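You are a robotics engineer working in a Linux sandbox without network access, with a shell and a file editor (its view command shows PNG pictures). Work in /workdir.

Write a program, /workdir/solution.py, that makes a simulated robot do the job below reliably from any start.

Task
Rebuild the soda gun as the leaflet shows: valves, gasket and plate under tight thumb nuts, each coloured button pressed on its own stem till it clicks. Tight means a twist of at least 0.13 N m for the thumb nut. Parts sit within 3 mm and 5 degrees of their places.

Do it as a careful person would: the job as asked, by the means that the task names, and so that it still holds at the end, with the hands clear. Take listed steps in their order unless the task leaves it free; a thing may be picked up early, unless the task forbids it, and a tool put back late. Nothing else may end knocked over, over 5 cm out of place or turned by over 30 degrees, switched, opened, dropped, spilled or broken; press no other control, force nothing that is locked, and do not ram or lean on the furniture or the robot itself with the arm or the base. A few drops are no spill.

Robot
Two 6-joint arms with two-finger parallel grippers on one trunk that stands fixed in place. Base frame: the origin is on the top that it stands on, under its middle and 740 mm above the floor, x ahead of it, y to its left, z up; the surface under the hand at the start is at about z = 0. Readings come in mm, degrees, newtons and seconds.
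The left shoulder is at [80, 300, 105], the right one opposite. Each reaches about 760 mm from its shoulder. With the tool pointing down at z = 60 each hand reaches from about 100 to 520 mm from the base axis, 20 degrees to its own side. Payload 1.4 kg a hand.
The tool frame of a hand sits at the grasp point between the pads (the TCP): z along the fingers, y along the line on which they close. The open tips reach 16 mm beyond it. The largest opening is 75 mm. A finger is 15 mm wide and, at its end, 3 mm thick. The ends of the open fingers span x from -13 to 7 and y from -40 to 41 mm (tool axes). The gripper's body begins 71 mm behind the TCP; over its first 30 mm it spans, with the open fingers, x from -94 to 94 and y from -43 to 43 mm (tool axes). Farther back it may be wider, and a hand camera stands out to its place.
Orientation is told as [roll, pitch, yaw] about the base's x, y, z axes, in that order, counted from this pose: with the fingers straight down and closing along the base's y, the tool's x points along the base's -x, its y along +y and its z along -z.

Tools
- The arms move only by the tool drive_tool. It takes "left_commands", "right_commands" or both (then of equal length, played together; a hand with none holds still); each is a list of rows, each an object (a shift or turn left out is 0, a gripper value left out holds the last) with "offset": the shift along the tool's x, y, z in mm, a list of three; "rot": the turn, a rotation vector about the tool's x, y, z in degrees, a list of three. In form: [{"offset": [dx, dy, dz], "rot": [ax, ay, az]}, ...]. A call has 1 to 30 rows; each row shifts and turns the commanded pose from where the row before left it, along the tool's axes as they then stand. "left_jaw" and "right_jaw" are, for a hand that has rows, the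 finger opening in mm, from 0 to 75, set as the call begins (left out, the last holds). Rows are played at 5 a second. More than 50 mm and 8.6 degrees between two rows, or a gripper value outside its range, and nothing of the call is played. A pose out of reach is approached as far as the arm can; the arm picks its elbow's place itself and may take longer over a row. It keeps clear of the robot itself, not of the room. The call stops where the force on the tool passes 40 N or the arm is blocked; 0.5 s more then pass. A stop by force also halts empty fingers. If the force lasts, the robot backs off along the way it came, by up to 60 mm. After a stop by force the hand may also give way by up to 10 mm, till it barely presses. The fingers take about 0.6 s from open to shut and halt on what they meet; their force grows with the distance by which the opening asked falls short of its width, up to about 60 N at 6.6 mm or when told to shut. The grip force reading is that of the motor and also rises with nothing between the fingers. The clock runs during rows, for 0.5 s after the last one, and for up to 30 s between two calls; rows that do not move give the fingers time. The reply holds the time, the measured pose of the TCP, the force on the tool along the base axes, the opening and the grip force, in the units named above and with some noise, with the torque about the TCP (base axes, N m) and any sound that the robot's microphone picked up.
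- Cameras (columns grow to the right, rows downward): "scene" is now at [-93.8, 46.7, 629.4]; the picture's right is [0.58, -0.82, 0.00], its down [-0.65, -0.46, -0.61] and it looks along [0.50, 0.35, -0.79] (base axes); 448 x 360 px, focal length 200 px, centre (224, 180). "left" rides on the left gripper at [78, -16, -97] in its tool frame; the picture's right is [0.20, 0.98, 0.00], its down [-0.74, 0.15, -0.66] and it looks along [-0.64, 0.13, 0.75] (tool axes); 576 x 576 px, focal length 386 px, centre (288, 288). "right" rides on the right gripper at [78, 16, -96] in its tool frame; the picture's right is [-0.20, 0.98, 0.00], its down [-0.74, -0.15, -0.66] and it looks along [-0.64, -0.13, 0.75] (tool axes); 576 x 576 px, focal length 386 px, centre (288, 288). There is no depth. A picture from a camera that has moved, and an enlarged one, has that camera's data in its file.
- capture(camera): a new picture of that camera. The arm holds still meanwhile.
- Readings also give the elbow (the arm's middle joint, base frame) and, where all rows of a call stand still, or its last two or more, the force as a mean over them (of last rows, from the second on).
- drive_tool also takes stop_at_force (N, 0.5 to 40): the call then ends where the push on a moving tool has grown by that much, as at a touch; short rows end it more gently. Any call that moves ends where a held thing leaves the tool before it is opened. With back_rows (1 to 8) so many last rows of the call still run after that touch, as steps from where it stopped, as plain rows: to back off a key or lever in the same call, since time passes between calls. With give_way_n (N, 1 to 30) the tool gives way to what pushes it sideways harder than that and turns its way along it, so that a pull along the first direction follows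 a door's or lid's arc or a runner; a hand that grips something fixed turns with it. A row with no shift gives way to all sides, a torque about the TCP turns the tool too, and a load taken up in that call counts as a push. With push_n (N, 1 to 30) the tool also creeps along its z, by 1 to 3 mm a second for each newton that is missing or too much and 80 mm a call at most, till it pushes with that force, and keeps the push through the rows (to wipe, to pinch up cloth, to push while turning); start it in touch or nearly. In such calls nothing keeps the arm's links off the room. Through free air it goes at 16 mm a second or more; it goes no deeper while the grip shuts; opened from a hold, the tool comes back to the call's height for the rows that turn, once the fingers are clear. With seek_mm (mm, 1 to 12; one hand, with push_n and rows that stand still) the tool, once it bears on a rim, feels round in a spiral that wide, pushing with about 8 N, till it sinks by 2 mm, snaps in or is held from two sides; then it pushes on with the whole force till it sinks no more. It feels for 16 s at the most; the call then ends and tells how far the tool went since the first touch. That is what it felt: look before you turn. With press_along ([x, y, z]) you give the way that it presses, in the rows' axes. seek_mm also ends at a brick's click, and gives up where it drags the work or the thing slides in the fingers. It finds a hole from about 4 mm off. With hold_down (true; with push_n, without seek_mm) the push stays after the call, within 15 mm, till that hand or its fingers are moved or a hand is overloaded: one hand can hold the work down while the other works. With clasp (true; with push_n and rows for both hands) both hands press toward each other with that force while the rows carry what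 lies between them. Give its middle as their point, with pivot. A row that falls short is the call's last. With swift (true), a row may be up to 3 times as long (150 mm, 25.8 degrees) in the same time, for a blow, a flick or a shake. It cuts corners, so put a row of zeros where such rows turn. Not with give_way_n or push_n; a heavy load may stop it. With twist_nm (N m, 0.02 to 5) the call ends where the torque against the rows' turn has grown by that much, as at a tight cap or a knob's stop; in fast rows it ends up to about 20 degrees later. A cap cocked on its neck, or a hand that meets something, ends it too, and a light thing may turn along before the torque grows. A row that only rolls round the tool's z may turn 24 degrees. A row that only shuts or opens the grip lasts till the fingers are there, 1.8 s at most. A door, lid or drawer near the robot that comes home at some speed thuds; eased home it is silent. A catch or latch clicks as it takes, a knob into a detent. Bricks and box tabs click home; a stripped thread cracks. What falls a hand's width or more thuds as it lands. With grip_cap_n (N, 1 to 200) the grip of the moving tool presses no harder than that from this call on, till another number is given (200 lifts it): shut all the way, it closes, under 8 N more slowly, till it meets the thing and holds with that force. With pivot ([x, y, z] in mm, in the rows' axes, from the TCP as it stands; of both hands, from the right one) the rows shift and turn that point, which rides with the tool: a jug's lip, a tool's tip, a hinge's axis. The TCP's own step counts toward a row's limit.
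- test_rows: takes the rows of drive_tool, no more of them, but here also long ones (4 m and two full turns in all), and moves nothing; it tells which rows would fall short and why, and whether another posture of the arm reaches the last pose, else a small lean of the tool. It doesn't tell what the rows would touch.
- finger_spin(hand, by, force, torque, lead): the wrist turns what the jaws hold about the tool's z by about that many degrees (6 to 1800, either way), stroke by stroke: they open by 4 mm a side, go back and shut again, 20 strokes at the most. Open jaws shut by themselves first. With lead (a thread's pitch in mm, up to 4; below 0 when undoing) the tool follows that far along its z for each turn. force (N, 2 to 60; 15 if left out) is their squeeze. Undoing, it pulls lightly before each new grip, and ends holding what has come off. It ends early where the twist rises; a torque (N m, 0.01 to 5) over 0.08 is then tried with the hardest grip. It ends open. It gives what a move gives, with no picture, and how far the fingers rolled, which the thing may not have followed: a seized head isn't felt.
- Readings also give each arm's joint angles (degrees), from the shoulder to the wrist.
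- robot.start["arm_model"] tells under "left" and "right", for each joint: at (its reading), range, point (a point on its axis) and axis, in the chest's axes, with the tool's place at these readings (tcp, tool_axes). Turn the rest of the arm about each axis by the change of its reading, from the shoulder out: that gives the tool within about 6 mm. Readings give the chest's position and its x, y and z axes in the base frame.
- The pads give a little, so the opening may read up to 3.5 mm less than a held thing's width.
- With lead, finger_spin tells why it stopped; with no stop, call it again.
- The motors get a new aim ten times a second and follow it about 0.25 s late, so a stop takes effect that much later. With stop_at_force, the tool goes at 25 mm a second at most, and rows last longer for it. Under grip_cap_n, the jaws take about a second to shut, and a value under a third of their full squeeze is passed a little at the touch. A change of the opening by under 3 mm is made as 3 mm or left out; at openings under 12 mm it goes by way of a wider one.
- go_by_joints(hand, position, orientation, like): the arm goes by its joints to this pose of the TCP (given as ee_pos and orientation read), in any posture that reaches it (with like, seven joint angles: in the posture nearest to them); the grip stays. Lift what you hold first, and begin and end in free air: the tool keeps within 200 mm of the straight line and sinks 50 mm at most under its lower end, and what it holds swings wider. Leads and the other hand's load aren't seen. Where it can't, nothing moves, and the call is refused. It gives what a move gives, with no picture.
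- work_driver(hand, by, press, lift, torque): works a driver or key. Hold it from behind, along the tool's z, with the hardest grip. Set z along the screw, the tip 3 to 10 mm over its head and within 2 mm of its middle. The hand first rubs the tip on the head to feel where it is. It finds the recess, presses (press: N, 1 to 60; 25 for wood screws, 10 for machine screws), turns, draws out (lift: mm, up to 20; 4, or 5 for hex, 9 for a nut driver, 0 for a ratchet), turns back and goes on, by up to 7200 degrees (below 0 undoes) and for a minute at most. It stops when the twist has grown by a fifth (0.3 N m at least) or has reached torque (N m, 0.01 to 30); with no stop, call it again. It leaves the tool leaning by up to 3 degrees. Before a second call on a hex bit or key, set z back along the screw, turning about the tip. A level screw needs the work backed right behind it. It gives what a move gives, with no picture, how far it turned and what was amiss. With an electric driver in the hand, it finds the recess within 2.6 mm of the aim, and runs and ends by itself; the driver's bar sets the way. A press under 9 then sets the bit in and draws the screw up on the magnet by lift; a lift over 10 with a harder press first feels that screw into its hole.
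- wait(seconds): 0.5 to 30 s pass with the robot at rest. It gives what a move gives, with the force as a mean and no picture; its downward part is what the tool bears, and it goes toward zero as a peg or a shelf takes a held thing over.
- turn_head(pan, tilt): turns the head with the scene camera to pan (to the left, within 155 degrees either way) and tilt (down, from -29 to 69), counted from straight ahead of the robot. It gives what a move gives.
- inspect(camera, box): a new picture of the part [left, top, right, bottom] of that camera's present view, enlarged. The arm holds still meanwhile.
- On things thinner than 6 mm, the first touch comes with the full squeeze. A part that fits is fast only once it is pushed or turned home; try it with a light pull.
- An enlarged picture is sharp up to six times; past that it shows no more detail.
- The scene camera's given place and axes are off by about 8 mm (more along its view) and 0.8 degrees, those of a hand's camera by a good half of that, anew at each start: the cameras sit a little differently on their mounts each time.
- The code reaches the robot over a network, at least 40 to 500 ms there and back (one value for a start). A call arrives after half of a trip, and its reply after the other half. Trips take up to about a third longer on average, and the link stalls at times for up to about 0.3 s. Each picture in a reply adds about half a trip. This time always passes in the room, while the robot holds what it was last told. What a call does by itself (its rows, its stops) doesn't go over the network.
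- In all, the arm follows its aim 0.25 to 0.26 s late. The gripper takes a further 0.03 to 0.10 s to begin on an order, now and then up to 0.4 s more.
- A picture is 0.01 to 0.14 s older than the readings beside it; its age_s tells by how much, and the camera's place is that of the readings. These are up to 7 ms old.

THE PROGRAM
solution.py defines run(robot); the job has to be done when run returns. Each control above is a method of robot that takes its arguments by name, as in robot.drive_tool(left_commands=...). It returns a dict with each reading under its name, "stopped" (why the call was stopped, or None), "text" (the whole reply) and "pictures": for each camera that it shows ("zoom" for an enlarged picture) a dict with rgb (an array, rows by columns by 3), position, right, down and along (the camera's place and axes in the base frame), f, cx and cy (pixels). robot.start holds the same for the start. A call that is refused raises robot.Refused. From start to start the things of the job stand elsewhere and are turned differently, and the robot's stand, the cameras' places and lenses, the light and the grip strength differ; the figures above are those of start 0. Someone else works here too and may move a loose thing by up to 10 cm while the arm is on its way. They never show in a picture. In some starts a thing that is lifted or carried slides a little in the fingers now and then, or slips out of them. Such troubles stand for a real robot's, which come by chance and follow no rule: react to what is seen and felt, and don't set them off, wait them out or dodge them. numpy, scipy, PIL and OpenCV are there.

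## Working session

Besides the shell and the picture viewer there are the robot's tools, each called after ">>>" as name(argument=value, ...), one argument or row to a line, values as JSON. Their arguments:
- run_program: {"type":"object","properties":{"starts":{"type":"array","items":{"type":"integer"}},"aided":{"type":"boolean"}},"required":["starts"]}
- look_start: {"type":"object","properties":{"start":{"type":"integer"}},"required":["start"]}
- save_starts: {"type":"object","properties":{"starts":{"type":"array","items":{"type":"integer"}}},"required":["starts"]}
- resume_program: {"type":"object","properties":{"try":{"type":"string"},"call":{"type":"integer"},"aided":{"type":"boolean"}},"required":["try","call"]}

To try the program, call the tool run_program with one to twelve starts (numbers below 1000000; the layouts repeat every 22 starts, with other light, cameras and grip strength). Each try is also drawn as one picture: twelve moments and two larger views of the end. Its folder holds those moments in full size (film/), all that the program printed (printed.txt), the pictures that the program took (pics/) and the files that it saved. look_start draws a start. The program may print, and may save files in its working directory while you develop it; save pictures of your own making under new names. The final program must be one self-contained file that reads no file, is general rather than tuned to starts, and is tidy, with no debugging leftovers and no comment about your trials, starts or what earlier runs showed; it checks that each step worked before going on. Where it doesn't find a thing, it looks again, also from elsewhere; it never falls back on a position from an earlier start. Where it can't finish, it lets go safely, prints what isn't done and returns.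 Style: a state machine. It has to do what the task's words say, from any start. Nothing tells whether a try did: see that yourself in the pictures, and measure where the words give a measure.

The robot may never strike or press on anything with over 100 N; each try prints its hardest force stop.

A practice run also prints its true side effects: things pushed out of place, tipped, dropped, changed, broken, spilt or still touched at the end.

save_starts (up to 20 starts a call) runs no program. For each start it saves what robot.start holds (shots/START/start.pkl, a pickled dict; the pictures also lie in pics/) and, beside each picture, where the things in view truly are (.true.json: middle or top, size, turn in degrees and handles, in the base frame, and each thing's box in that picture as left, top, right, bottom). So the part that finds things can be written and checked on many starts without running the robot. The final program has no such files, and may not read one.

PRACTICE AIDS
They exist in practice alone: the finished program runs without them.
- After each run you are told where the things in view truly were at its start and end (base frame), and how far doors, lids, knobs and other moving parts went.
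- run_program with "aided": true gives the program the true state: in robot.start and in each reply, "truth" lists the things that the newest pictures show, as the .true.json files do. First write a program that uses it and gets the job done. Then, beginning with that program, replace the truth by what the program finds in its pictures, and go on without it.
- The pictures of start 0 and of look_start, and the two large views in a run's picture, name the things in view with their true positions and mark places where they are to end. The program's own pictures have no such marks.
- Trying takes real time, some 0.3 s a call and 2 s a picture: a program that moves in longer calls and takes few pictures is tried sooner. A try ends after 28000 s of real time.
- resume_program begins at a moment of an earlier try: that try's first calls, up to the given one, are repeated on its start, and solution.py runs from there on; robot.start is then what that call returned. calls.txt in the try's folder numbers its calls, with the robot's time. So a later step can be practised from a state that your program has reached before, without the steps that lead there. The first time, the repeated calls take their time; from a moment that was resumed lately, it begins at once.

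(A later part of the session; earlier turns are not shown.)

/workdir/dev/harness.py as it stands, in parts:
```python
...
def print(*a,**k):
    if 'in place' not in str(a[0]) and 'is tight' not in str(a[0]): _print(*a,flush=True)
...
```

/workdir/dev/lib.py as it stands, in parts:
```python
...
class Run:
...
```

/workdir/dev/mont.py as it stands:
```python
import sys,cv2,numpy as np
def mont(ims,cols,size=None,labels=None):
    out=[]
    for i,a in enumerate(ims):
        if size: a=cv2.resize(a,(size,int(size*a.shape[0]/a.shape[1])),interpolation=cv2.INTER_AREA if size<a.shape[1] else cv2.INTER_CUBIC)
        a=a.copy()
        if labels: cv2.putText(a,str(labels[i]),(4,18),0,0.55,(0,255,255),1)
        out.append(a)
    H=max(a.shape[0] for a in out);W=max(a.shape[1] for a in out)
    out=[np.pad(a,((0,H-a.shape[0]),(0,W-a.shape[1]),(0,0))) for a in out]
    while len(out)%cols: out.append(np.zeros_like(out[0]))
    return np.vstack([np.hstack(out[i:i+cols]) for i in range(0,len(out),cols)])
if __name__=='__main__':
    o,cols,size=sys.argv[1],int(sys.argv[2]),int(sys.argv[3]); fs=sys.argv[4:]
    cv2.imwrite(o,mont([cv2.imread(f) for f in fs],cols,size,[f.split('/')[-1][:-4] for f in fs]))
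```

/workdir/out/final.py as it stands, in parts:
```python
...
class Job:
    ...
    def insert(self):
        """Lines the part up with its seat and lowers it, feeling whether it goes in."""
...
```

```bash
cd /workdir && cat src/b_arm.py; cat dev/lib.py dev/v.py dev/l.py
```

```text
# --------------------------------------------------------------------------------------- arm

class Arm:
    """The left arm's kinematics, and the errors that lie between its readings and the truth."""

    JOINTS = [0, 1, 3, 4, 5, 6]
    PLAY_WIDTH = 0.12
    STRAIGHTEST = 28
    AHEAD = np.array([0, 26, 76, 79, 90, 0])
    # The room that the robot keeps around the hand, as balls in the tool's frame: middle and radius.
    HAND_BALLS = [(-82, -3, -84, 47), (-20, 3, -77, 45), (83, -20, -112, 15), (-30, 1, -148, 34)]
    FINGER_BALLS = [(-1, -2, 3, 18), (-17, -3, -46, 37)]
    # Each group of errors: what to expect, and how far off that may be.
    ERRORS = {
        "mount shift": ([0, 0, 0], [4, 4, 5]),
        "mount turn": ([0, 0, 0], [0.5, 0.5, 0.5]),
        "offset": ([0, 0, 0, 0, 0, 0], [0.01, 0.6, 0.6, 3, 2, 2]),
        "sag": ([0, 0.11, 0.24, 0.17, 0.47, 0], [0.01, 0.08, 0.1, 0.1, 0.2, 0.01]),
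        "play": ([0.12, 0, 0, 0, 0.05, 0.03], [0.05, 0.02, 0.02, 0.02, 0.04, 0.04]),
        "base tilt": ([0, 0], [0.5, 0.8]),
        "base height": ([0], [10]),
    }

    def __init__(self, start):
        model = start["arm_model"]["left"]
        chest = frame(np.array(start["chest axes"]).T, start["chest position"])
        self.home = np.array(model["at"])[self.JOINTS]
        self.limits = np.array(model["range"], float)[self.JOINTS]
        self.points = carried(chest, model["point"])[self.JOINTS]
        self.axes = unit(np.array(model["axis"])[self.JOINTS] @ chest[:3, :3].T)
        self.tool = chest @ frame(turn(turn_of(np.array(model["tool_axes"]).T)), model["tcp"])
        self.foot = self.points[0] * [1, 1, 0]
        self.given_mount = inverse(read_pose(start)) @ camera_pose(start["pictures"]["left"])
        self.expected, self.spread = (
            np.concatenate([group[k] for group in self.ERRORS.values()]) for k in (0, 1))
        self.set_errors(self.expected)

    def set_errors(self, values):
        self.values = np.array(values, float)
        ends = np.cumsum([len(group[0]) for group in self.ERRORS.values()])
        self.error = error = dict(zip(self.ERRORS, np.split(self.values, ends[:-1])))
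        self.mount = shifted(turned(self.given_mount, error["mount turn"], self.given_mount[:3, 3]),
                             error["mount shift"])
        self.base = shifted(turned(frame(), [*error["base tilt"], 0], self.foot),
                            UP * error["base height"])
        # The pictures leave open where the whole scene lies: the reading straight ahead settles it.
        self.base[:2, 3] += (self.pose(self.AHEAD) - self.true_pose(self.AHEAD, 0))[:2, 3]

    def chain(self, joints):
        """The tool's pose, and a point and the axis of each joint."""
        pose, points, axes = frame(), [], []
        for point, axis, angle in zip(self.points, self.axes, joints - self.home):
            points.append(carried(pose, point))
            axes.append(pose[:3, :3] @ axis)
            rotation = turn(axis * angle)
            pose = pose @ frame(rotation, point - rotation @ point)
        return pose @ self.tool, np.array(points), np.array(axes)

    def pose(self, joints):
        return self.chain(joints)[0]

    def azimuth(self, point):
        return bearing(point - self.foot)

    def solve(self, pose):
        """The joint angles that give the pose, or None if it is too far away."""
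        azimuth = self.azimuth(carried(pose, [-44, 0, -131]))
        spin = wrapped(bearing(pose[:3, 1]) - 90 - azimuth)
        joints = np.array([-azimuth, 26, 90, 60, 90, spin])
        for _ in range(25):
            now, points, axes = self.chain(joints)
            miss = np.r_[pose[:3, 3] - now[:3, 3], turn_of(pose[:3, :3] @ now[:3, :3].T)]
            if np.abs(miss).max() < 2e-3:
                return joints
            slope = np.vstack([np.radians(np.cross(axes, now[:3, 3] - points).T), axes.T])
            step = np.linalg.solve(slope.T @ slope + 1e-3 * np.eye(6), slope.T @ miss)
            joints = joints + step * min(1, 25 / np.abs(step).max())
        return None

    def bend(self, joints, slack):
        """By how much the links stand off the motors' readings."""
        tool, points, axes = self.chain(joints)
        hand = carried(tool, [0, 0, -110])
        weights = [hand, 0.45 * points[2] + 0.25 * points[3] + 0.3 * hand,
                   (points[3] + hand) / 2, hand, hand, points[5]]
        levers = np.sum(np.cross(weights - points, -UP) * axes, axis=1) / 100
        return self.error["offset"] + self.error["sag"] * levers - self.error["play"] * slack

    def true_pose(self, joints, slack):
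        return self.base @ self.pose(joints + self.bend(joints, slack))

    def links(self, joints):
        """The angles that the links truly stand at, erring by 3 mm towards the arm's foot."""
        pose = self.true_pose(joints, 0)
        links = self.solve(shifted(pose, -3 * heading(self.azimuth(pose[:3, 3]))))
        return joints if links is None else links

    def joints_for(self, pose, slack=0.0, margin=2.0):
        """The readings at which the tool truly has that pose, or None if it is out of reach."""
        links = self.solve(inverse(self.base) @ pose)
        if links is None:
            return None
        joints = links - self.bend(links - self.error["offset"], slack)
        inside = (joints > self.limits[:, 0] + margin) & (joints < self.limits[:, 1] - margin)
        return joints if inside.all() and joints[2] > self.STRAIGHTEST + 3 * margin else None

    def leeway(self, joints, opening):
        """About how far the hand is from where the robot would stop it short of its own arm."""
        pose, points, _ = self.chain(joints)
        balls = np.array(self.HAND_BALLS + [(x, side * (opening / 2 + y), z, radius)
                                            for x, y, z, radius in self.FINGER_BALLS for side in (-1, 1)])
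        upper_arm = (points[1], points[2], 47)
        column = (self.foot, self.foot + 105 * UP, 35)
        foot_plate = (self.foot + [4, -71, 44], self.foot + [4, 71, 44], 34)
        middles, gaps = carried(pose, balls[:, :3]), []
        for start, end, radius in (upper_arm, column, foot_plate):
            shares = np.clip((middles - start) @ (end - start) / length(end - start) ** 2, 0, 1)
            gaps.append(length(middles - start - np.outer(shares, end - start)) - balls[:, 3] - radius)
        return np.min(gaps)

    def within_reach(self, pose):
        """The pose, with the fingers swung outward as far as the reach demands."""
        across = np.cross(heading(self.azimuth(pose[:3, 3])), UP)
        for lean in range(0, 60, 3):
            leaning = turned(pose, across * lean, pose[:3, 3])
            if self.joints_for(leaning) is not None:
                return leaning
        raise Trouble("a place is out of reach")


def read_pose(reply):
    rotation = Rotation.from_euler("xyz", reply["left_orientation"], degrees=True).as_matrix()
    return frame(rotation @ FINGERS_DOWN, reply["left_ee_pos"])


def camera_pose(picture):
    axes = np.array([picture["right"], picture["down"], picture["along"]]).T
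    return frame(turn(turn_of(axes)), picture["position"])


def row_between(start, goal):
    step = inverse(start) @ goal
    return {"offset": step[:3, 3].tolist(), "rot": turn_of(step[:3, :3]).tolist()}


class Hand:
    """Moves the left hand to true poses and takes its camera's pictures."""

    ROW_SHIFT, ROW_TURN, ROWS = 45.0, 8.0, 30

    def __init__(self, robot):
        self.robot = robot
        self.arm = Arm(robot.start)
        self.reply = robot.start
        self.joints = self.arm.solve(read_pose(robot.start))
        self.command = self.joints
        self.slack = np.zeros(6)
        self.droop = 0.0
        self.held_width = None
        self.clicked = False

    @property
    def pose(self):
        return self.arm.true_pose(self.joints, self.slack)

    @property
    def aim(self):
        return self.arm.true_pose(self.command, self.slack)

    @property
    def opening(self):
        return self.reply["left_opening"]

    @property
    def overdrive(self):
        """How far the aim lies below what the hand bears on. Each mm presses by about 0.6 N."""
        return (self.pose - self.aim)[2, 3] + self.droop

    def update(self, reading):
        joints = self.arm.solve(reading)
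        self.slack = np.clip(self.slack + (joints - self.joints) / Arm.PLAY_WIDTH, -1, 1)
        self.joints = joints

    def note(self, reply, command=None):
        """Takes in a reply. Without a command, the robot is taken to aim where it stands."""
        self.reply = reply
        self.update(read_pose(reply))
        self.command = self.joints if command is None else command
        self.clicked |= any(sound in str(reply.get("heard")) for sound in ("snap", "click"))
        if self.held_width and (self.opening < self.held_width / 2 or "left the tool" in reply["text"]):
            self.held_width = None
            raise Slip("a part has slipped out of the hand")

    def rows(self, path):
        """The rows that lead through these joint angles, each with the angles that it ends at."""
        rows, start = [], self.command
        for goal in path:
            for count in itertools.count(1):
                stages = np.linspace(start, goal, count + 1)
                poses = [self.arm.pose(joints) for joints in stages]
                leg = [row_between(a, b) for a, b in zip(poses, poses[1:])]
                if all(length(row["offset"]) < self.ROW_SHIFT and length(row["rot"]) < self.ROW_TURN
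                       for row in leg):
                    break
            rows += zip(leg, stages[1:])
            start = goal
        return rows

    def play(self, path, **options):
        """Drives through these joint angles. Tells whether it got to the end."""
        rows = self.rows(path)
        for first in range(0, len(rows), self.ROWS):
            batch = rows[first:first + self.ROWS]
            reply = self.robot.drive_tool(left_commands=[row for row, _ in batch], **options)
            cut = bool(reply["stopped"]) or "out of reach" in reply["text"]
            self.note(reply, None if cut else batch[-1][1])
            if cut:
                return False
        return True

    def joints_for(self, pose):
        joints = self.arm.joints_for(pose, self.slack, margin=0.3)
        if joints is None:
            raise Trouble("a place is out of reach")
        return joints

    def straight(self, start, goal, step):
        """The joint angles along a straight line."""
        shift = goal[:3, 3] - start[:3, 3]
        swing = turn_of(goal[:3, :3] @ start[:3, :3].T)
        count = int(max(1, np.ceil(length(shift) / step), np.ceil(length(swing) / 7)))
        return [self.joints_for(shifted(turned(start, swing * part, start[:3, 3]), shift * part))
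                for part in np.arange(1, count + 1) / count]

    def allows(self, path):
        """Whether the robot would drive through these joint angles without meeting itself."""
        picks = np.unique(np.linspace(0, len(path) - 1, self.ROWS).round().astype(int))
        poses = [self.arm.pose(joints) for joints in [self.command] + [path[k] for k in picks]]
        rows = [row_between(a, b) for a, b in zip(poses, poses[1:])]
        return "fall short" not in self.robot.test_rows(left_commands=rows)["text"]

    def fly(self, path, **options):
        """Drives through free air, where the arm comes to rest near the place that it aims at."""
        if not self.play(path + path[-1:], **options):
            raise Trouble("the arm was held up on its way")
        if length((self.arm.pose(self.command) - self.arm.pose(self.joints))[:3, 3]) > 8:
            self.command = self.joints

    def settle(self, goal, within=0.3):
        """Makes up for the softness and friction of the joints, in free air."""
        made_up = np.zeros(3)
        for attempt in range(8):
            miss = (goal - self.pose)[:3, 3]
            if length(miss * [1, 1, 0.5]) < within * (1 + attempt / 4):
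                break
            made_up += miss
            command = self.command + self.joints_for(goal) - self.joints
            if length(made_up) > 15 or not self.play([command] * 2):
                raise Trouble("something is in the hand's way")
        self.droop = (self.aim - self.pose)[2, 3]

    def nudge(self, shift, step=4.0, rest=2, **options):
        """Shifts the aim, also beyond what the hand can follow."""
        path = self.straight(self.aim, shifted(self.aim, shift), step)
        return self.play(path + path[-1:] * rest, **options)

    def ease(self):
        """Takes the aim back to the hand's height, so that it no longer presses."""
        self.nudge(UP * max(self.overdrive, 0), step=8)

    def move(self, goal, step=20.0, rest=1, **options):
        """Shifts the aim by the way from the hand to the goal. Tells whether nothing stopped it."""
        path = [joints + self.command - self.joints for joints in self.straight(self.pose, goal, step)]
        return self.play(path + path[-1:] * rest, **options)

    def reach(self, goal, within=0.6):
        """Goes straight and slowly to a pose in free air, and comes to rest there."""
        if not self.move(goal, step=max(length((goal - self.pose)[:3, 3]) / 4, 4)):
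            raise Trouble("the arm was held up on its way")
        self.settle(goal, within)

    def grip(self, width, force):
        self.play([self.command] * (6 + int(width / 15)), left_jaw=0, grip_cap_n=force)
        if not -3.6 < self.opening - width < 3.5:
            raise Trouble("the jaws have not caught the part")
        self.held_width, self.clicked = width, False

    def release(self, opening):
        self.held_width = None
        self.play([self.command] * 3, left_jaw=opening)

    def look(self, point=None, width=None):
        """A picture; given a point, an enlarged one of that many mm around it."""
        if point is None:
            picture = self.robot.capture(camera="left")["pictures"]["left"]
        else:
            whole = self.robot.start["pictures"]["left"]
            size = whole["rgb"].shape[1::-1]
            seen = carried(inverse(self.pose @ self.arm.mount), point)
            half = np.clip(whole["f"] * width / 2 / max(seen[2], 1), min(size) / 12, min(size) / 2)
            middle = seen[:2] / max(seen[2], 1) * whole["f"] + [whole["cx"], whole["cy"]]
            middle = np.clip(middle, half, np.subtract(size, half))
            corner = np.floor(middle - half).astype(int).tolist()
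            box = corner + [value + int(2 * half) for value in corner]
            picture = self.robot.inspect(camera="left", box=box)["pictures"]["zoom"]
        self.update(camera_pose(picture) @ inverse(self.arm.given_mount))
        return View(picture, self.arm, self.joints, self.slack, self.opening)


import glob,pickle,sys,os,warnings,time,json
os.chdir('/workdir')
for _f in sorted(glob.glob('/workdir/src/[a-y]_*.py'))+['/workdir/dev/harness.py']: exec(compile(open(_f).read(),_f,'exec'))
np.set_printoptions(precision=2,suppress=True,linewidth=200)
from mont import mont
class Fake:
    start=None
    class Refused(Exception): pass
    def test_rows(s,**k): return {'text':'every row is in reach'}
def ck(path,call): return resume(Fake(),path,call)[0]
class Run:
    def __init__(s,name):
        s.name=name; s.D=pickle.load(open('/workdir/runs/'+name+'/data.pkl','rb'))
        s.files=[f for f in sorted(glob.glob('/workdir/runs/'+name+'/pics/*.png'),key=lambda f:int(f.split('/')[-1].split('_')[0])) if not f.split('/')[-1].startswith('000_')]
        s.calls=[v['call'] for v in s.D['views']]
        s.arm=Arm(s.D['start']); s.arm.set_errors(s.D['values'])
        s.cks=sorted(int(f[2:-4]) for f in os.listdir('runs/'+name) if f.startswith('ck'))
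        if s.cks and name>='028': s.arm.base=ck(name,s.cks[0]).hand.arm.base
    def view(s,call):
        i=s.calls.index(call); v=View.__new__(View); v.__dict__.update(s.D['views'][i]); v.items=list(v.items)
        v.rgb=cv2.imread(s.files[i])[...,::-1].copy(); v.place(s.arm); return v
SH={x.name:x for x in (SPOOL,BUTTON,NUT,BORE,HOLE,STEM,STUD,GASKET,PLATE)}; SH['bores']=Pattern(BORE)
def draw(v,items,size=576):
    k=size/v.rgb.shape[1]; im=cv2.resize(v.rgb[...,::-1],None,fx=k,fy=k,interpolation=cv2.INTER_CUBIC)
    for (name,p,s),c in zip(items,[(0,255,0),(0,0,255),(255,0,255),(255,255,0)]*9):
        pts,_=SH[name].edges(p,v.eye,0.8)
        for q in (v.pixels(pts)+0.5)*k-0.5: cv2.circle(im,np.clip(q,-1e4,1e4).round().astype(int).tolist(),0 if size<450 else 1,c,-1)
    return im
def rebuilt(name):
    """job with the bench refurnished from the survey pictures, and those views"""
    R=Run(name); c=min(int(f[2:-4]) for f in os.listdir('runs/'+name) if f.startswith('ck')); job=ck(name,c); b=job.bench
    old=job.hand.arm.base[:3,3].copy(); job.hand.arm.set_errors(R.D['values']); d=job.hand.arm.base[:3,3]-old
    for p in (b.gun,b.holder,*b.covers.values()):
        if p.pose is not None: p.pose=shifted(p.pose,d)
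    views=[R.view(v['call']) for v in R.D['views'] if v['call']<=c and v['focal']<450][:30]
    b.parts=[]; b.furnish(views); job.hand.robot=Fake()
    T={}
    for v in R.D['views']:
        if v['call']<=c:
            for t in v['truth']:
                if any(k in t['name'] for k in ('spool','nut',' button')): T[tuple(np.round(t['centre']).tolist())]=t
    return job,views,T,R
import sys; sys.path.insert(0,'/workdir/dev')
from lib import *
# v.py size cols RUN:call,call ...
size,cols=int(sys.argv[1]),int(sys.argv[2]); ims=[];labs=[]
for a in sys.argv[3:]:
    name,calls=a.split(':'); R=Run(name)
    for c in calls.split(','):
        v=R.view(int(c.rstrip('n'))); it=[] if c.endswith('n') else sorted(v.items,key=lambda i:-i[2])[:1]
        ims.append(draw(v,it,size)); labs.append('%s %s'%(c,' '.join('%s %.2f'%(i[0],i[2]) for i in it)))
        tcp=v.tool[:3,3]
        print(name,c,'tcp',tcp.round(),[(t['name'],t['centre'],t['tilt']) for t in v.truth if length(np.array(t['centre'])-tcp)<32 and t['name'] not in('soda gun',)])
cv2.imwrite('/workdir/out/a.png',mont(ims,cols,None,labs))
import pickle,sys
import numpy as np
D=pickle.load(open('/workdir/runs/'+sys.argv[1]+'/data.pkl','rb'));K=set(eval(sys.argv[2]))
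for n,name,k,r in D['log']:
    if n in K:
        x=[l for l in r['text'].split('\n') if not l.startswith(('left_','right_','time','chest','head','left joints allow','stops so far'))]
        print(n,name,k,r.get('time'),r.get('left_ee_pos'),'J',r.get('left_joint angles'),'F',r.get('left_ft_force'),r.get('left_wrist_torque'),r.get('left_opening'),' | '.join(x)[:int(sys.argv[3]) if len(sys.argv)>3 else 300])
```

```bash
cd /workdir && export OMP_NUM_THREADS=1; grep -n "" runs/040_start63/trace.txt | tail -60; python3 dev/l.py 040_start63 "list(range(298,325))" 200; python3 - <<'E'
import sys; sys.path.insert(0,'/workdir/dev')
from lib import *
R=Run('040_start63'); print(R.calls[-30:], R.cks[-20:])
E
```

```text
1:  SURVEY:0 
2:  gasket [432. 342.  13.] 1.00; plate [426.  88.  14.] 1.00; purple button [217. 374.   7.] 0.94 col -3/39; valve [244. 319.  18.] 1.07; brown button [358. 147.   7.] 0.93 col 1/16; valve [461. 505.  18.] 1.00; red button [258. 129.   7.] 0.98 col -3/22; yellow button [261.  63.   7.] 0.97 col -2/26; orange button [209. 219.   7.] 1.01 col -3/23; thumb nut [208. 177.  10.] 0.94; blue button [157. 264.   7.] 0.96 col -3/28; thumb nut [210. 284.  10.] 0.97; white button [146. 338.   7.] 1.00 col 2/46; valve [341. 565.  18.] 0.98; green button [191. 461.   7.] 0.92 col -1/51; valve [178. 394.  18.] 0.98; valve [160. 563.  19.] 0.98; valve [289. 576.  18.] 0.96; valve [205. 565.  18.] 0.95; valve [292. 605.  18.] 1.00 shifts [array([ 0.9, -0.5, -0.2]), array([ 0.6,  0.1, -0.4])] gun [309.4 281. ]
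3:  CHOOSE:80 APPROACH:80 [grasp y-90 p0 r0 a0 o19] AIM:83 [confirm@85 1.35 [245. 319.  18.] [ 0.7 -0.3 -0. ] t0] TAKE:85 CARRY:89 GAUGE:91 [gauge@92 0.92 [-0.3 -0.1 -0.1] lean 0.1->0.2] INSERT:92 [rim@93 1.12 [0.4 0.4 0. ]] [down [ 1.   0.3 -0.7] od 11 F[1.4, 0.5, 7.2]] CHECK:105 [seated@106 1.39 [0.5 0.2 0.3] t0.7]
4:  CHOOSE:106 APPROACH:106 [grasp y0 p0 r0 a0 o19] AIM:108 [confirm@110 1.37 [293. 606.  18.] [ 0.9  1.3 -0. ] t0] TAKE:110 CARRY:117 GAUGE:119 [gauge@120 0.96 [-0.4 -0.1 -0.4] lean 0.3->0.4] INSERT:120 [rim@121 1.12 [ 0.9 -0.   0. ]] [down [ 2.  0. -1.] od 10 F[1.2, -0.5, 7.3]] CHECK:132 [seated@133 1.43 [1.  0.1 0.5] t0.4]
5:  CHOOSE:133 APPROACH:133 [grasp y0 p-8 r0 a0 o19] AIM:135 [confirm@137 1.36 [461. 506.  18.] [ 0.7  1.1 -0. ] t0] TAKE:137 CARRY:142 GAUGE:144 [gauge@145 1.13 [-0.8 -0.2 -0.3] lean 8.4->8.6] INSERT:145 [rim@146 1.13 [ 0.8 -0.3  0.1]] [down [ 0.7 -1.3 -0.6] od 10 F[0.4, 1.7, 6.2]] CHECK:154 [seated@155 1.40 [ 1.1 -0.7 -0.4] t0.3]
6:  CHOOSE:155 APPROACH:155 [grasp y0 p0 r0 a0 o19] AIM:157 [confirm@159 1.36 [160. 565.  18.] [-0.   1.7 -0. ] t0] TAKE:159 CARRY:163 GAUGE:165 [gauge@166 0.89 [-0.5 -0.1 -0.3] lean 0.1->0.3] INSERT:166 [rim@167 1.11 [ 0.5 -0.3  0. ]] [down [ 1.4 -0.9 -0.7] od 10 F[1.4, -0.3, 6.7]] CHECK:174 [seated@175 1.45 [ 0.9 -0.6 -0.2] t0.6]
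7:  CHOOSE:175 APPROACH:175 [grasp y15 p0 r0 a0 o19] AIM:178 [confirm@180 1.33 [179. 395.  19.] [0.7 1.6 0. ] t0] TAKE:180 CARRY:185 GAUGE:187 [gauge@188 1.14 [-0.2 -0.1 -0.7] lean 0.3->0.4] INSERT:188 [rim@189 1.06 [ 0.6 -0.2  0. ]] [down [ 1.8 -0.8 -0.5] od 11 F[1.5, 0.3, 9.4]] CHECK:200 [seated@201 1.37 [ 1.  -0.5  0. ] t0.6]
8:  CHOOSE:201 APPROACH:201 [grasp y0 p0 r0 a0 o19] AIM:203 [confirm@205 1.34 [342. 566.  18.] [ 0.5  1.4 -0. ] t0] TAKE:205 CARRY:209 GAUGE:211 [gauge@212 1.02 [ 0.2 -0.1 -0.2] lean -0.2->0.1] INSERT:212 [rim@213 1.08 [ 0.7 -0.3  0. ]] [down [ 1.6 -0.4 -0.5] od 11 F[-0.3, -0.8, 7.6]] CHECK:224 [seated@225 1.35 [ 0.7 -0.4 -0.1] t0.5]
9:  CHOOSE:225 APPROACH:225 [grasp y-0 p0 r0 a0 o19] AIM:227 [confirm@229 1.37 [290. 577.  18.] [ 0.8  1.3 -0. ] t0] TAKE:229 CARRY:236 GAUGE:238 [gauge@239 0.98 [ 0.3 -0.1  0. ] lean -0.3->0.3] INSERT:239 [rim@240 1.13 [ 0.6 -0.2  0. ]] [down [ 1.9  0.  -1.1] od 10 F[3.3, -1.4, 10.6]] CHECK:251 [seated@252 1.21 [ 1.1  0.2 -0.4] t0.3]
10:  CHOOSE:252 APPROACH:252 [grasp y0 p0 r0 a0 o19] AIM:254 [confirm@256 1.35 [206. 566.  18.] [ 0.7  1.1 -0. ] t0] TAKE:256 CARRY:260 GAUGE:262 [gauge@263 0.93 [-0.2 -0.1 -0. ] lean -0.3->-0.1] INSERT:263 [rim@264 1.10 [ 0.5 -0.1  0. ]] [down [ 1.1  0.2 -0.9] od 10 F[0.5, -0.5, 7.2]] CHECK:273 [seated@274 1.38 [ 0.9  0.2 -0.2] t0.6]
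11:  CHOOSE:274 APPROACH:274 [grasp y84 p0 r0 a0 o69] AIM:276 [confirm@278 1.39 [433. 343.  13.] [ 1.   0.5 -0.3] t0] TAKE:278 CARRY:286 GAUGE:289 [gauge@290 1.35 [ 0.1 -0.1  0.1] lean 0.0->0.0] INSERT:290 [rim@290 1.35 [ 0.8 -0.4 -0.2]] [down [1.2 0.2 1.9] od 13 F[3.0, -1.3, 12.4]] CHECK:297 [seated@298 0.99 [0.3 0.  0.2] t0.1]
12:  CHOOSE:298 APPROACH:298 [grasp y-58 p0 r0 a0 o69] AIM:300 [confirm@302 1.40 [426.  87.  14.] [-0.2 -0.2 -0.2] t0] TAKE:302 CARRY:310 [!312 stopped in row 12 (left hand): the held thing left the tool; the commanded pose is now the measured one] ** a part has slipped out of the hand
13:  RECOVER:312
14:  CHOOSE:312 SEARCH:312 [ident@315 [309. 281.  70.] 1.08->0.83 -] [ident@318 [392. 224.  15.] 1.00->1.41 plate t19 1.41]
15:  CHOOSE:318 APPROACH:318 [grasp NONE] AIM:320 [confirm@322 1.40 [392. 225.  15.] [ 0.2  0.4 -0.1] t19] ** there is no way to take the plate
16:  RECOVER:322
17:  CHOOSE:322 APPROACH:322 [grasp NONE] AIM:324 [confirm@326 1.40 [392. 224.  14.] [-0.1 -0.3 -0.3] t19] ** there is no way to take the plate
18:  RECOVER:326
19:  CHOOSE:327 APPROACH:327 [grasp NONE] AIM:329 [confirm@331 1.39 [392. 225.  14.] [ 0.2  0.2 -0.1] t19] ** there is no way to take the plate
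20:  RECOVER:331
21:  CHOOSE:332 APPROACH:332
22:  CHOOSE:332 SEARCH:332 [ident@335 [392. 224.  14.] 1.00->1.40 plate t19 1.40]
23:  CHOOSE:335 APPROACH:335 [grasp NONE] AIM:337 [confirm@339 1.39 [393. 225.  15.] [0.9 0.7 0. ] t19] ** there is no way to take the plate
24:  RECOVER:339
25:  CHOOSE:340 APPROACH:340 [grasp NONE] AIM:342 [confirm@344 1.40 [392. 224.  15.] [-0.3 -0.6  0.1] t19] ** there is no way to take the plate
26:  RECOVER:344
27:  CHOOSE:345 APPROACH:345 [grasp NONE] AIM:347 [confirm@349 1.39 [393. 225.  15.] [ 0.3  0.4 -0.2] t19] ** there is no way to take the plate
28:  RECOVER:349
29:  CHOOSE:350 APPROACH:350
30:  CHOOSE:350 SEARCH:350 [ident@353 [392. 225.  14.] 1.00->1.41 plate t19 1.41]
31:  CHOOSE:353 APPROACH:353 [grasp NONE] AIM:355 [confirm@357 1.39 [393. 225.  15.] [1.1 0.2 0.2] t19] ** there is no way to take the plate
32:  RECOVER:357
33:  CHOOSE:358 APPROACH:358 [grasp NONE] AIM:360 [confirm@362 1.39 [392. 225.  15.] [-0.3  0.2 -0.1] t19] ** there is no way to take the plate
34:  RECOVER:362
35:  CHOOSE:363 APPROACH:363 [grasp NONE] AIM:365 [confirm@367 1.39 [392. 224.  15.] [ 0.  -0.6 -0. ] t19] ** there is no way to take the plate
36:  RECOVER:367
37:  CHOOSE:368 APPROACH:368
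38:  CHOOSE:368 SEARCH:368 [ident@371 [392. 224.  14.] 1.00->1.40 plate t19 1.40]
39:  CHOOSE:371 APPROACH:371 [grasp NONE] AIM:373 [confirm@375 1.39 [392. 225.  15.] [1.1 0.3 0.1] t19] ** there is no way to take the plate
40:  RECOVER:375
41:  CHOOSE:376 APPROACH:376 [grasp NONE] AIM:378 [confirm@380 1.39 [392. 224.  15.] [-0.  -0.4  0.1] t19] ** there is no way to take the plate
42:  RECOVER:380
43:  CHOOSE:381 APPROACH:381 [grasp NONE] AIM:383 [confirm@385 1.39 [392. 225.  15.] [-0.1  0.3 -0.1] t19] ** there is no way to take the plate
44:  RECOVER:385
45:  CHOOSE:386 APPROACH:386
46:  CHOOSE:386 SEARCH:386 [ident@389 [392. 225.  15.] 1.00->1.40 plate t19 1.40]
47:  CHOOSE:389 APPROACH:389 [grasp NONE] AIM:391 [confirm@393 1.39 [393. 225.  15.] [ 1.1  0.3 -0. ] t19] ** there is no way to take the plate
48:  FINISH:393
298 inspect {'camera': 'left', 'box': [79, 16, 473, 410]} None None J None F None None None 1.46 times; it has an f, cx and cy of its own
299 test_rows {'left_commands': 18} None None J None F None None None every row is in reach
300 drive_tool {'left_commands': 16, 'left_jaw': 69} 490.1 [430.3, 81.1, 69.6] J [35.8, 42.8, 0.0, 58.6, 77.7, 91.6, -52.6] F [1.2, 0.6, 0.7] [0.03, 0.01, 0.03] 68.6 
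301 capture {'camera': 'left'} None None J None F None None None taken
302 inspect {'camera': 'left', 'box': [86, 1, 467, 382]} None None J None F None None None 1.51 times; it has an f, cx and cy of its own
303 drive_tool {'left_commands': 5} 492.7 [429.0, 83.4, 39.7] J [35.7, 42.9, 0.0, 65.2, 71.5, 91.5, -52.6] F [1.2, -1.1, -0.6] [0.03, 0.0, 0.01] 68.6 
304 drive_tool {'left_commands': 2} 493.8 [429.1, 84.2, 37.1] J [35.6, 42.9, 0.0, 65.8, 71.0, 91.5, -53.1] F [1.2, -0.3, 0.8] [-0.01, -0.02, 0.01] 68.6 
305 drive_tool {'left_commands': 2} 494.9 [429.9, 86.4, 37.1] J [35.3, 42.7, 0.0, 66.1, 70.9, 91.3, -53.1] F [0.9, -0.8, -0.2] [0.01, 0.0, 0.03] 68.6 
306 drive_tool {'left_commands': 2} 496.1 [430.2, 85.6, 39.5] J [35.4, 42.1, 0.0, 66.5, 70.4, 91.4, -53.2] F [2.5, -1.3, 0.1] [0.0, 0.03, -0.02] 68.6 
307 drive_tool {'left_commands': 4} 497.6 [430.3, 84.0, 32.9] J [35.5, 42.2, 0.0, 67.8, 68.7, 91.4, -52.9] F [0.3, -0.7, 0.2] [0.02, 0.02, 0.01] 68.6 
308 drive_tool {'left_commands': 2} 498.8 [429.0, 84.2, 29.7] J [35.6, 42.6, 0.0, 68.1, 68.6, 91.4, -52.9] F [-2.0, 0.7, -0.2] [0.02, 0.0, 0.03] 68.6 
309 drive_tool {'left_commands': 9, 'left_jaw': 0, 'grip_cap_n': 45} 501.7 [428.9, 83.9, 29.5] J [35.6, 42.9, 0.0, 67.5, 69.1, 91.5, -52.9] F [-1.6, 1.1, -0.8] [-0.06, 0.0, 0.0] 56.3 
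310 drive_tool {'left_commands': 7} 503.9 [428.6, 84.7, 68.3] J [35.6, 42.9, 0.0, 58.7, 78.5, 91.4, -52.9] F [-5.7, 5.1, -2.8] [-0.01, -0.02, -0.04] 56.3 
311 test_rows {'left_commands': 18} None None J None F None None None every row is in reach
312 drive_tool {'left_commands': 16} 507.6 [348.1, 242.0, 138.9] J [20.6, 6.3, 0.0, 95.1, 77.5, 92.0, -69.7] F [2.5, -0.6, 1.5] [0.0, -0.02, -0.04] 21.8 stopped in row 12 (left hand): the held thing left the tool; the commanded pose is now the measured one
313 drive_tool {'left_commands': 16, 'left_jaw': 4} 511.6 [346.5, 242.1, 138.0] J [12.4, 13.8, 0.0, 86.0, 79.8, 91.8, 0.4] F [-0.6, 0.5, 0.5] [0.03, -0.02, -0.01] 3.1 
314 capture {'camera': 'left'} None None J None F None None None taken
315 inspect {'camera': 'left', 'box': [170, 0, 575, 405]} None None J None F None None None 1.42 times; it has an f, cx and cy of its own
316 drive_tool {'left_commands': 17, 'left_jaw': 4} 516.8 [347.9, 242.5, 137.9] J [20.6, 6.4, 0.0, 95.3, 78.6, 91.7, -75.8] F [0.1, 0.2, 0.2] [-0.01, -0.02, 0.01] 3.1 
317 capture {'camera': 'left'} None None J None F None None None taken
318 inspect {'camera': 'left', 'box': [228, 52, 487, 311]} None None J None F None None None 2.22 times; it has an f, cx and cy of its own
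319 test_rows {'left_commands': 19} None None J None F None None None every row is in reach
320 drive_tool {'left_commands': 19, 'left_jaw': 30} 524.0 [416.4, 222.4, 82.5] J [13.1, 31.1, 0.0, 74.5, 74.4, 91.6, -0.7] F [2.0, -0.5, 1.2] [-0.01, -0.01, -0.04] 30.0 
321 capture {'camera': 'left'} None None J None F None None None taken
322 inspect {'camera': 'left', 'box': [87, 0, 470, 383]} None None J None F None None None 1.50 times; it has an f, cx and cy of its own
323 test_rows {'left_commands': 6} None None J None F None None None every row is in reach
324 drive_tool {'left_commands': 6, 'left_jaw': 30} 528.5 [417.7, 223.5, 85.8] J [12.8, 30.9, 0.0, 74.0, 74.7, 91.5, -0.3] F [1.8, 0.0, 1.5] [0.01, 0.02, -0.02] 30.0 
[330, 331, 334, 335, 338, 339, 343, 344, 348, 349, 352, 353, 356, 357, 361, 362, 366, 367, 370, 371, 374, 375, 379, 380, 384, 385, 388, 389, 392, 393] [340, 344, 345, 349, 350, 353, 357, 358, 362, 363, 367, 368, 371, 375, 376, 380, 381, 385, 386, 389]
```

```bash
cd /workdir && export OMP_NUM_THREADS=1; python3 dev/v.py 500 3 040_start63:301n,314n,317n,318,321n,322
```

```text
040_start63 301n tcp [427.  84.  64.] []
040_start63 314n tcp [345. 242. 136.] []
040_start63 317n tcp [345. 244. 134.] []
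040_start63 318 tcp [345. 244. 134.] []
040_start63 321n tcp [415. 223.  81.] []
040_start63 322 tcp [415. 223.  81.] []
```

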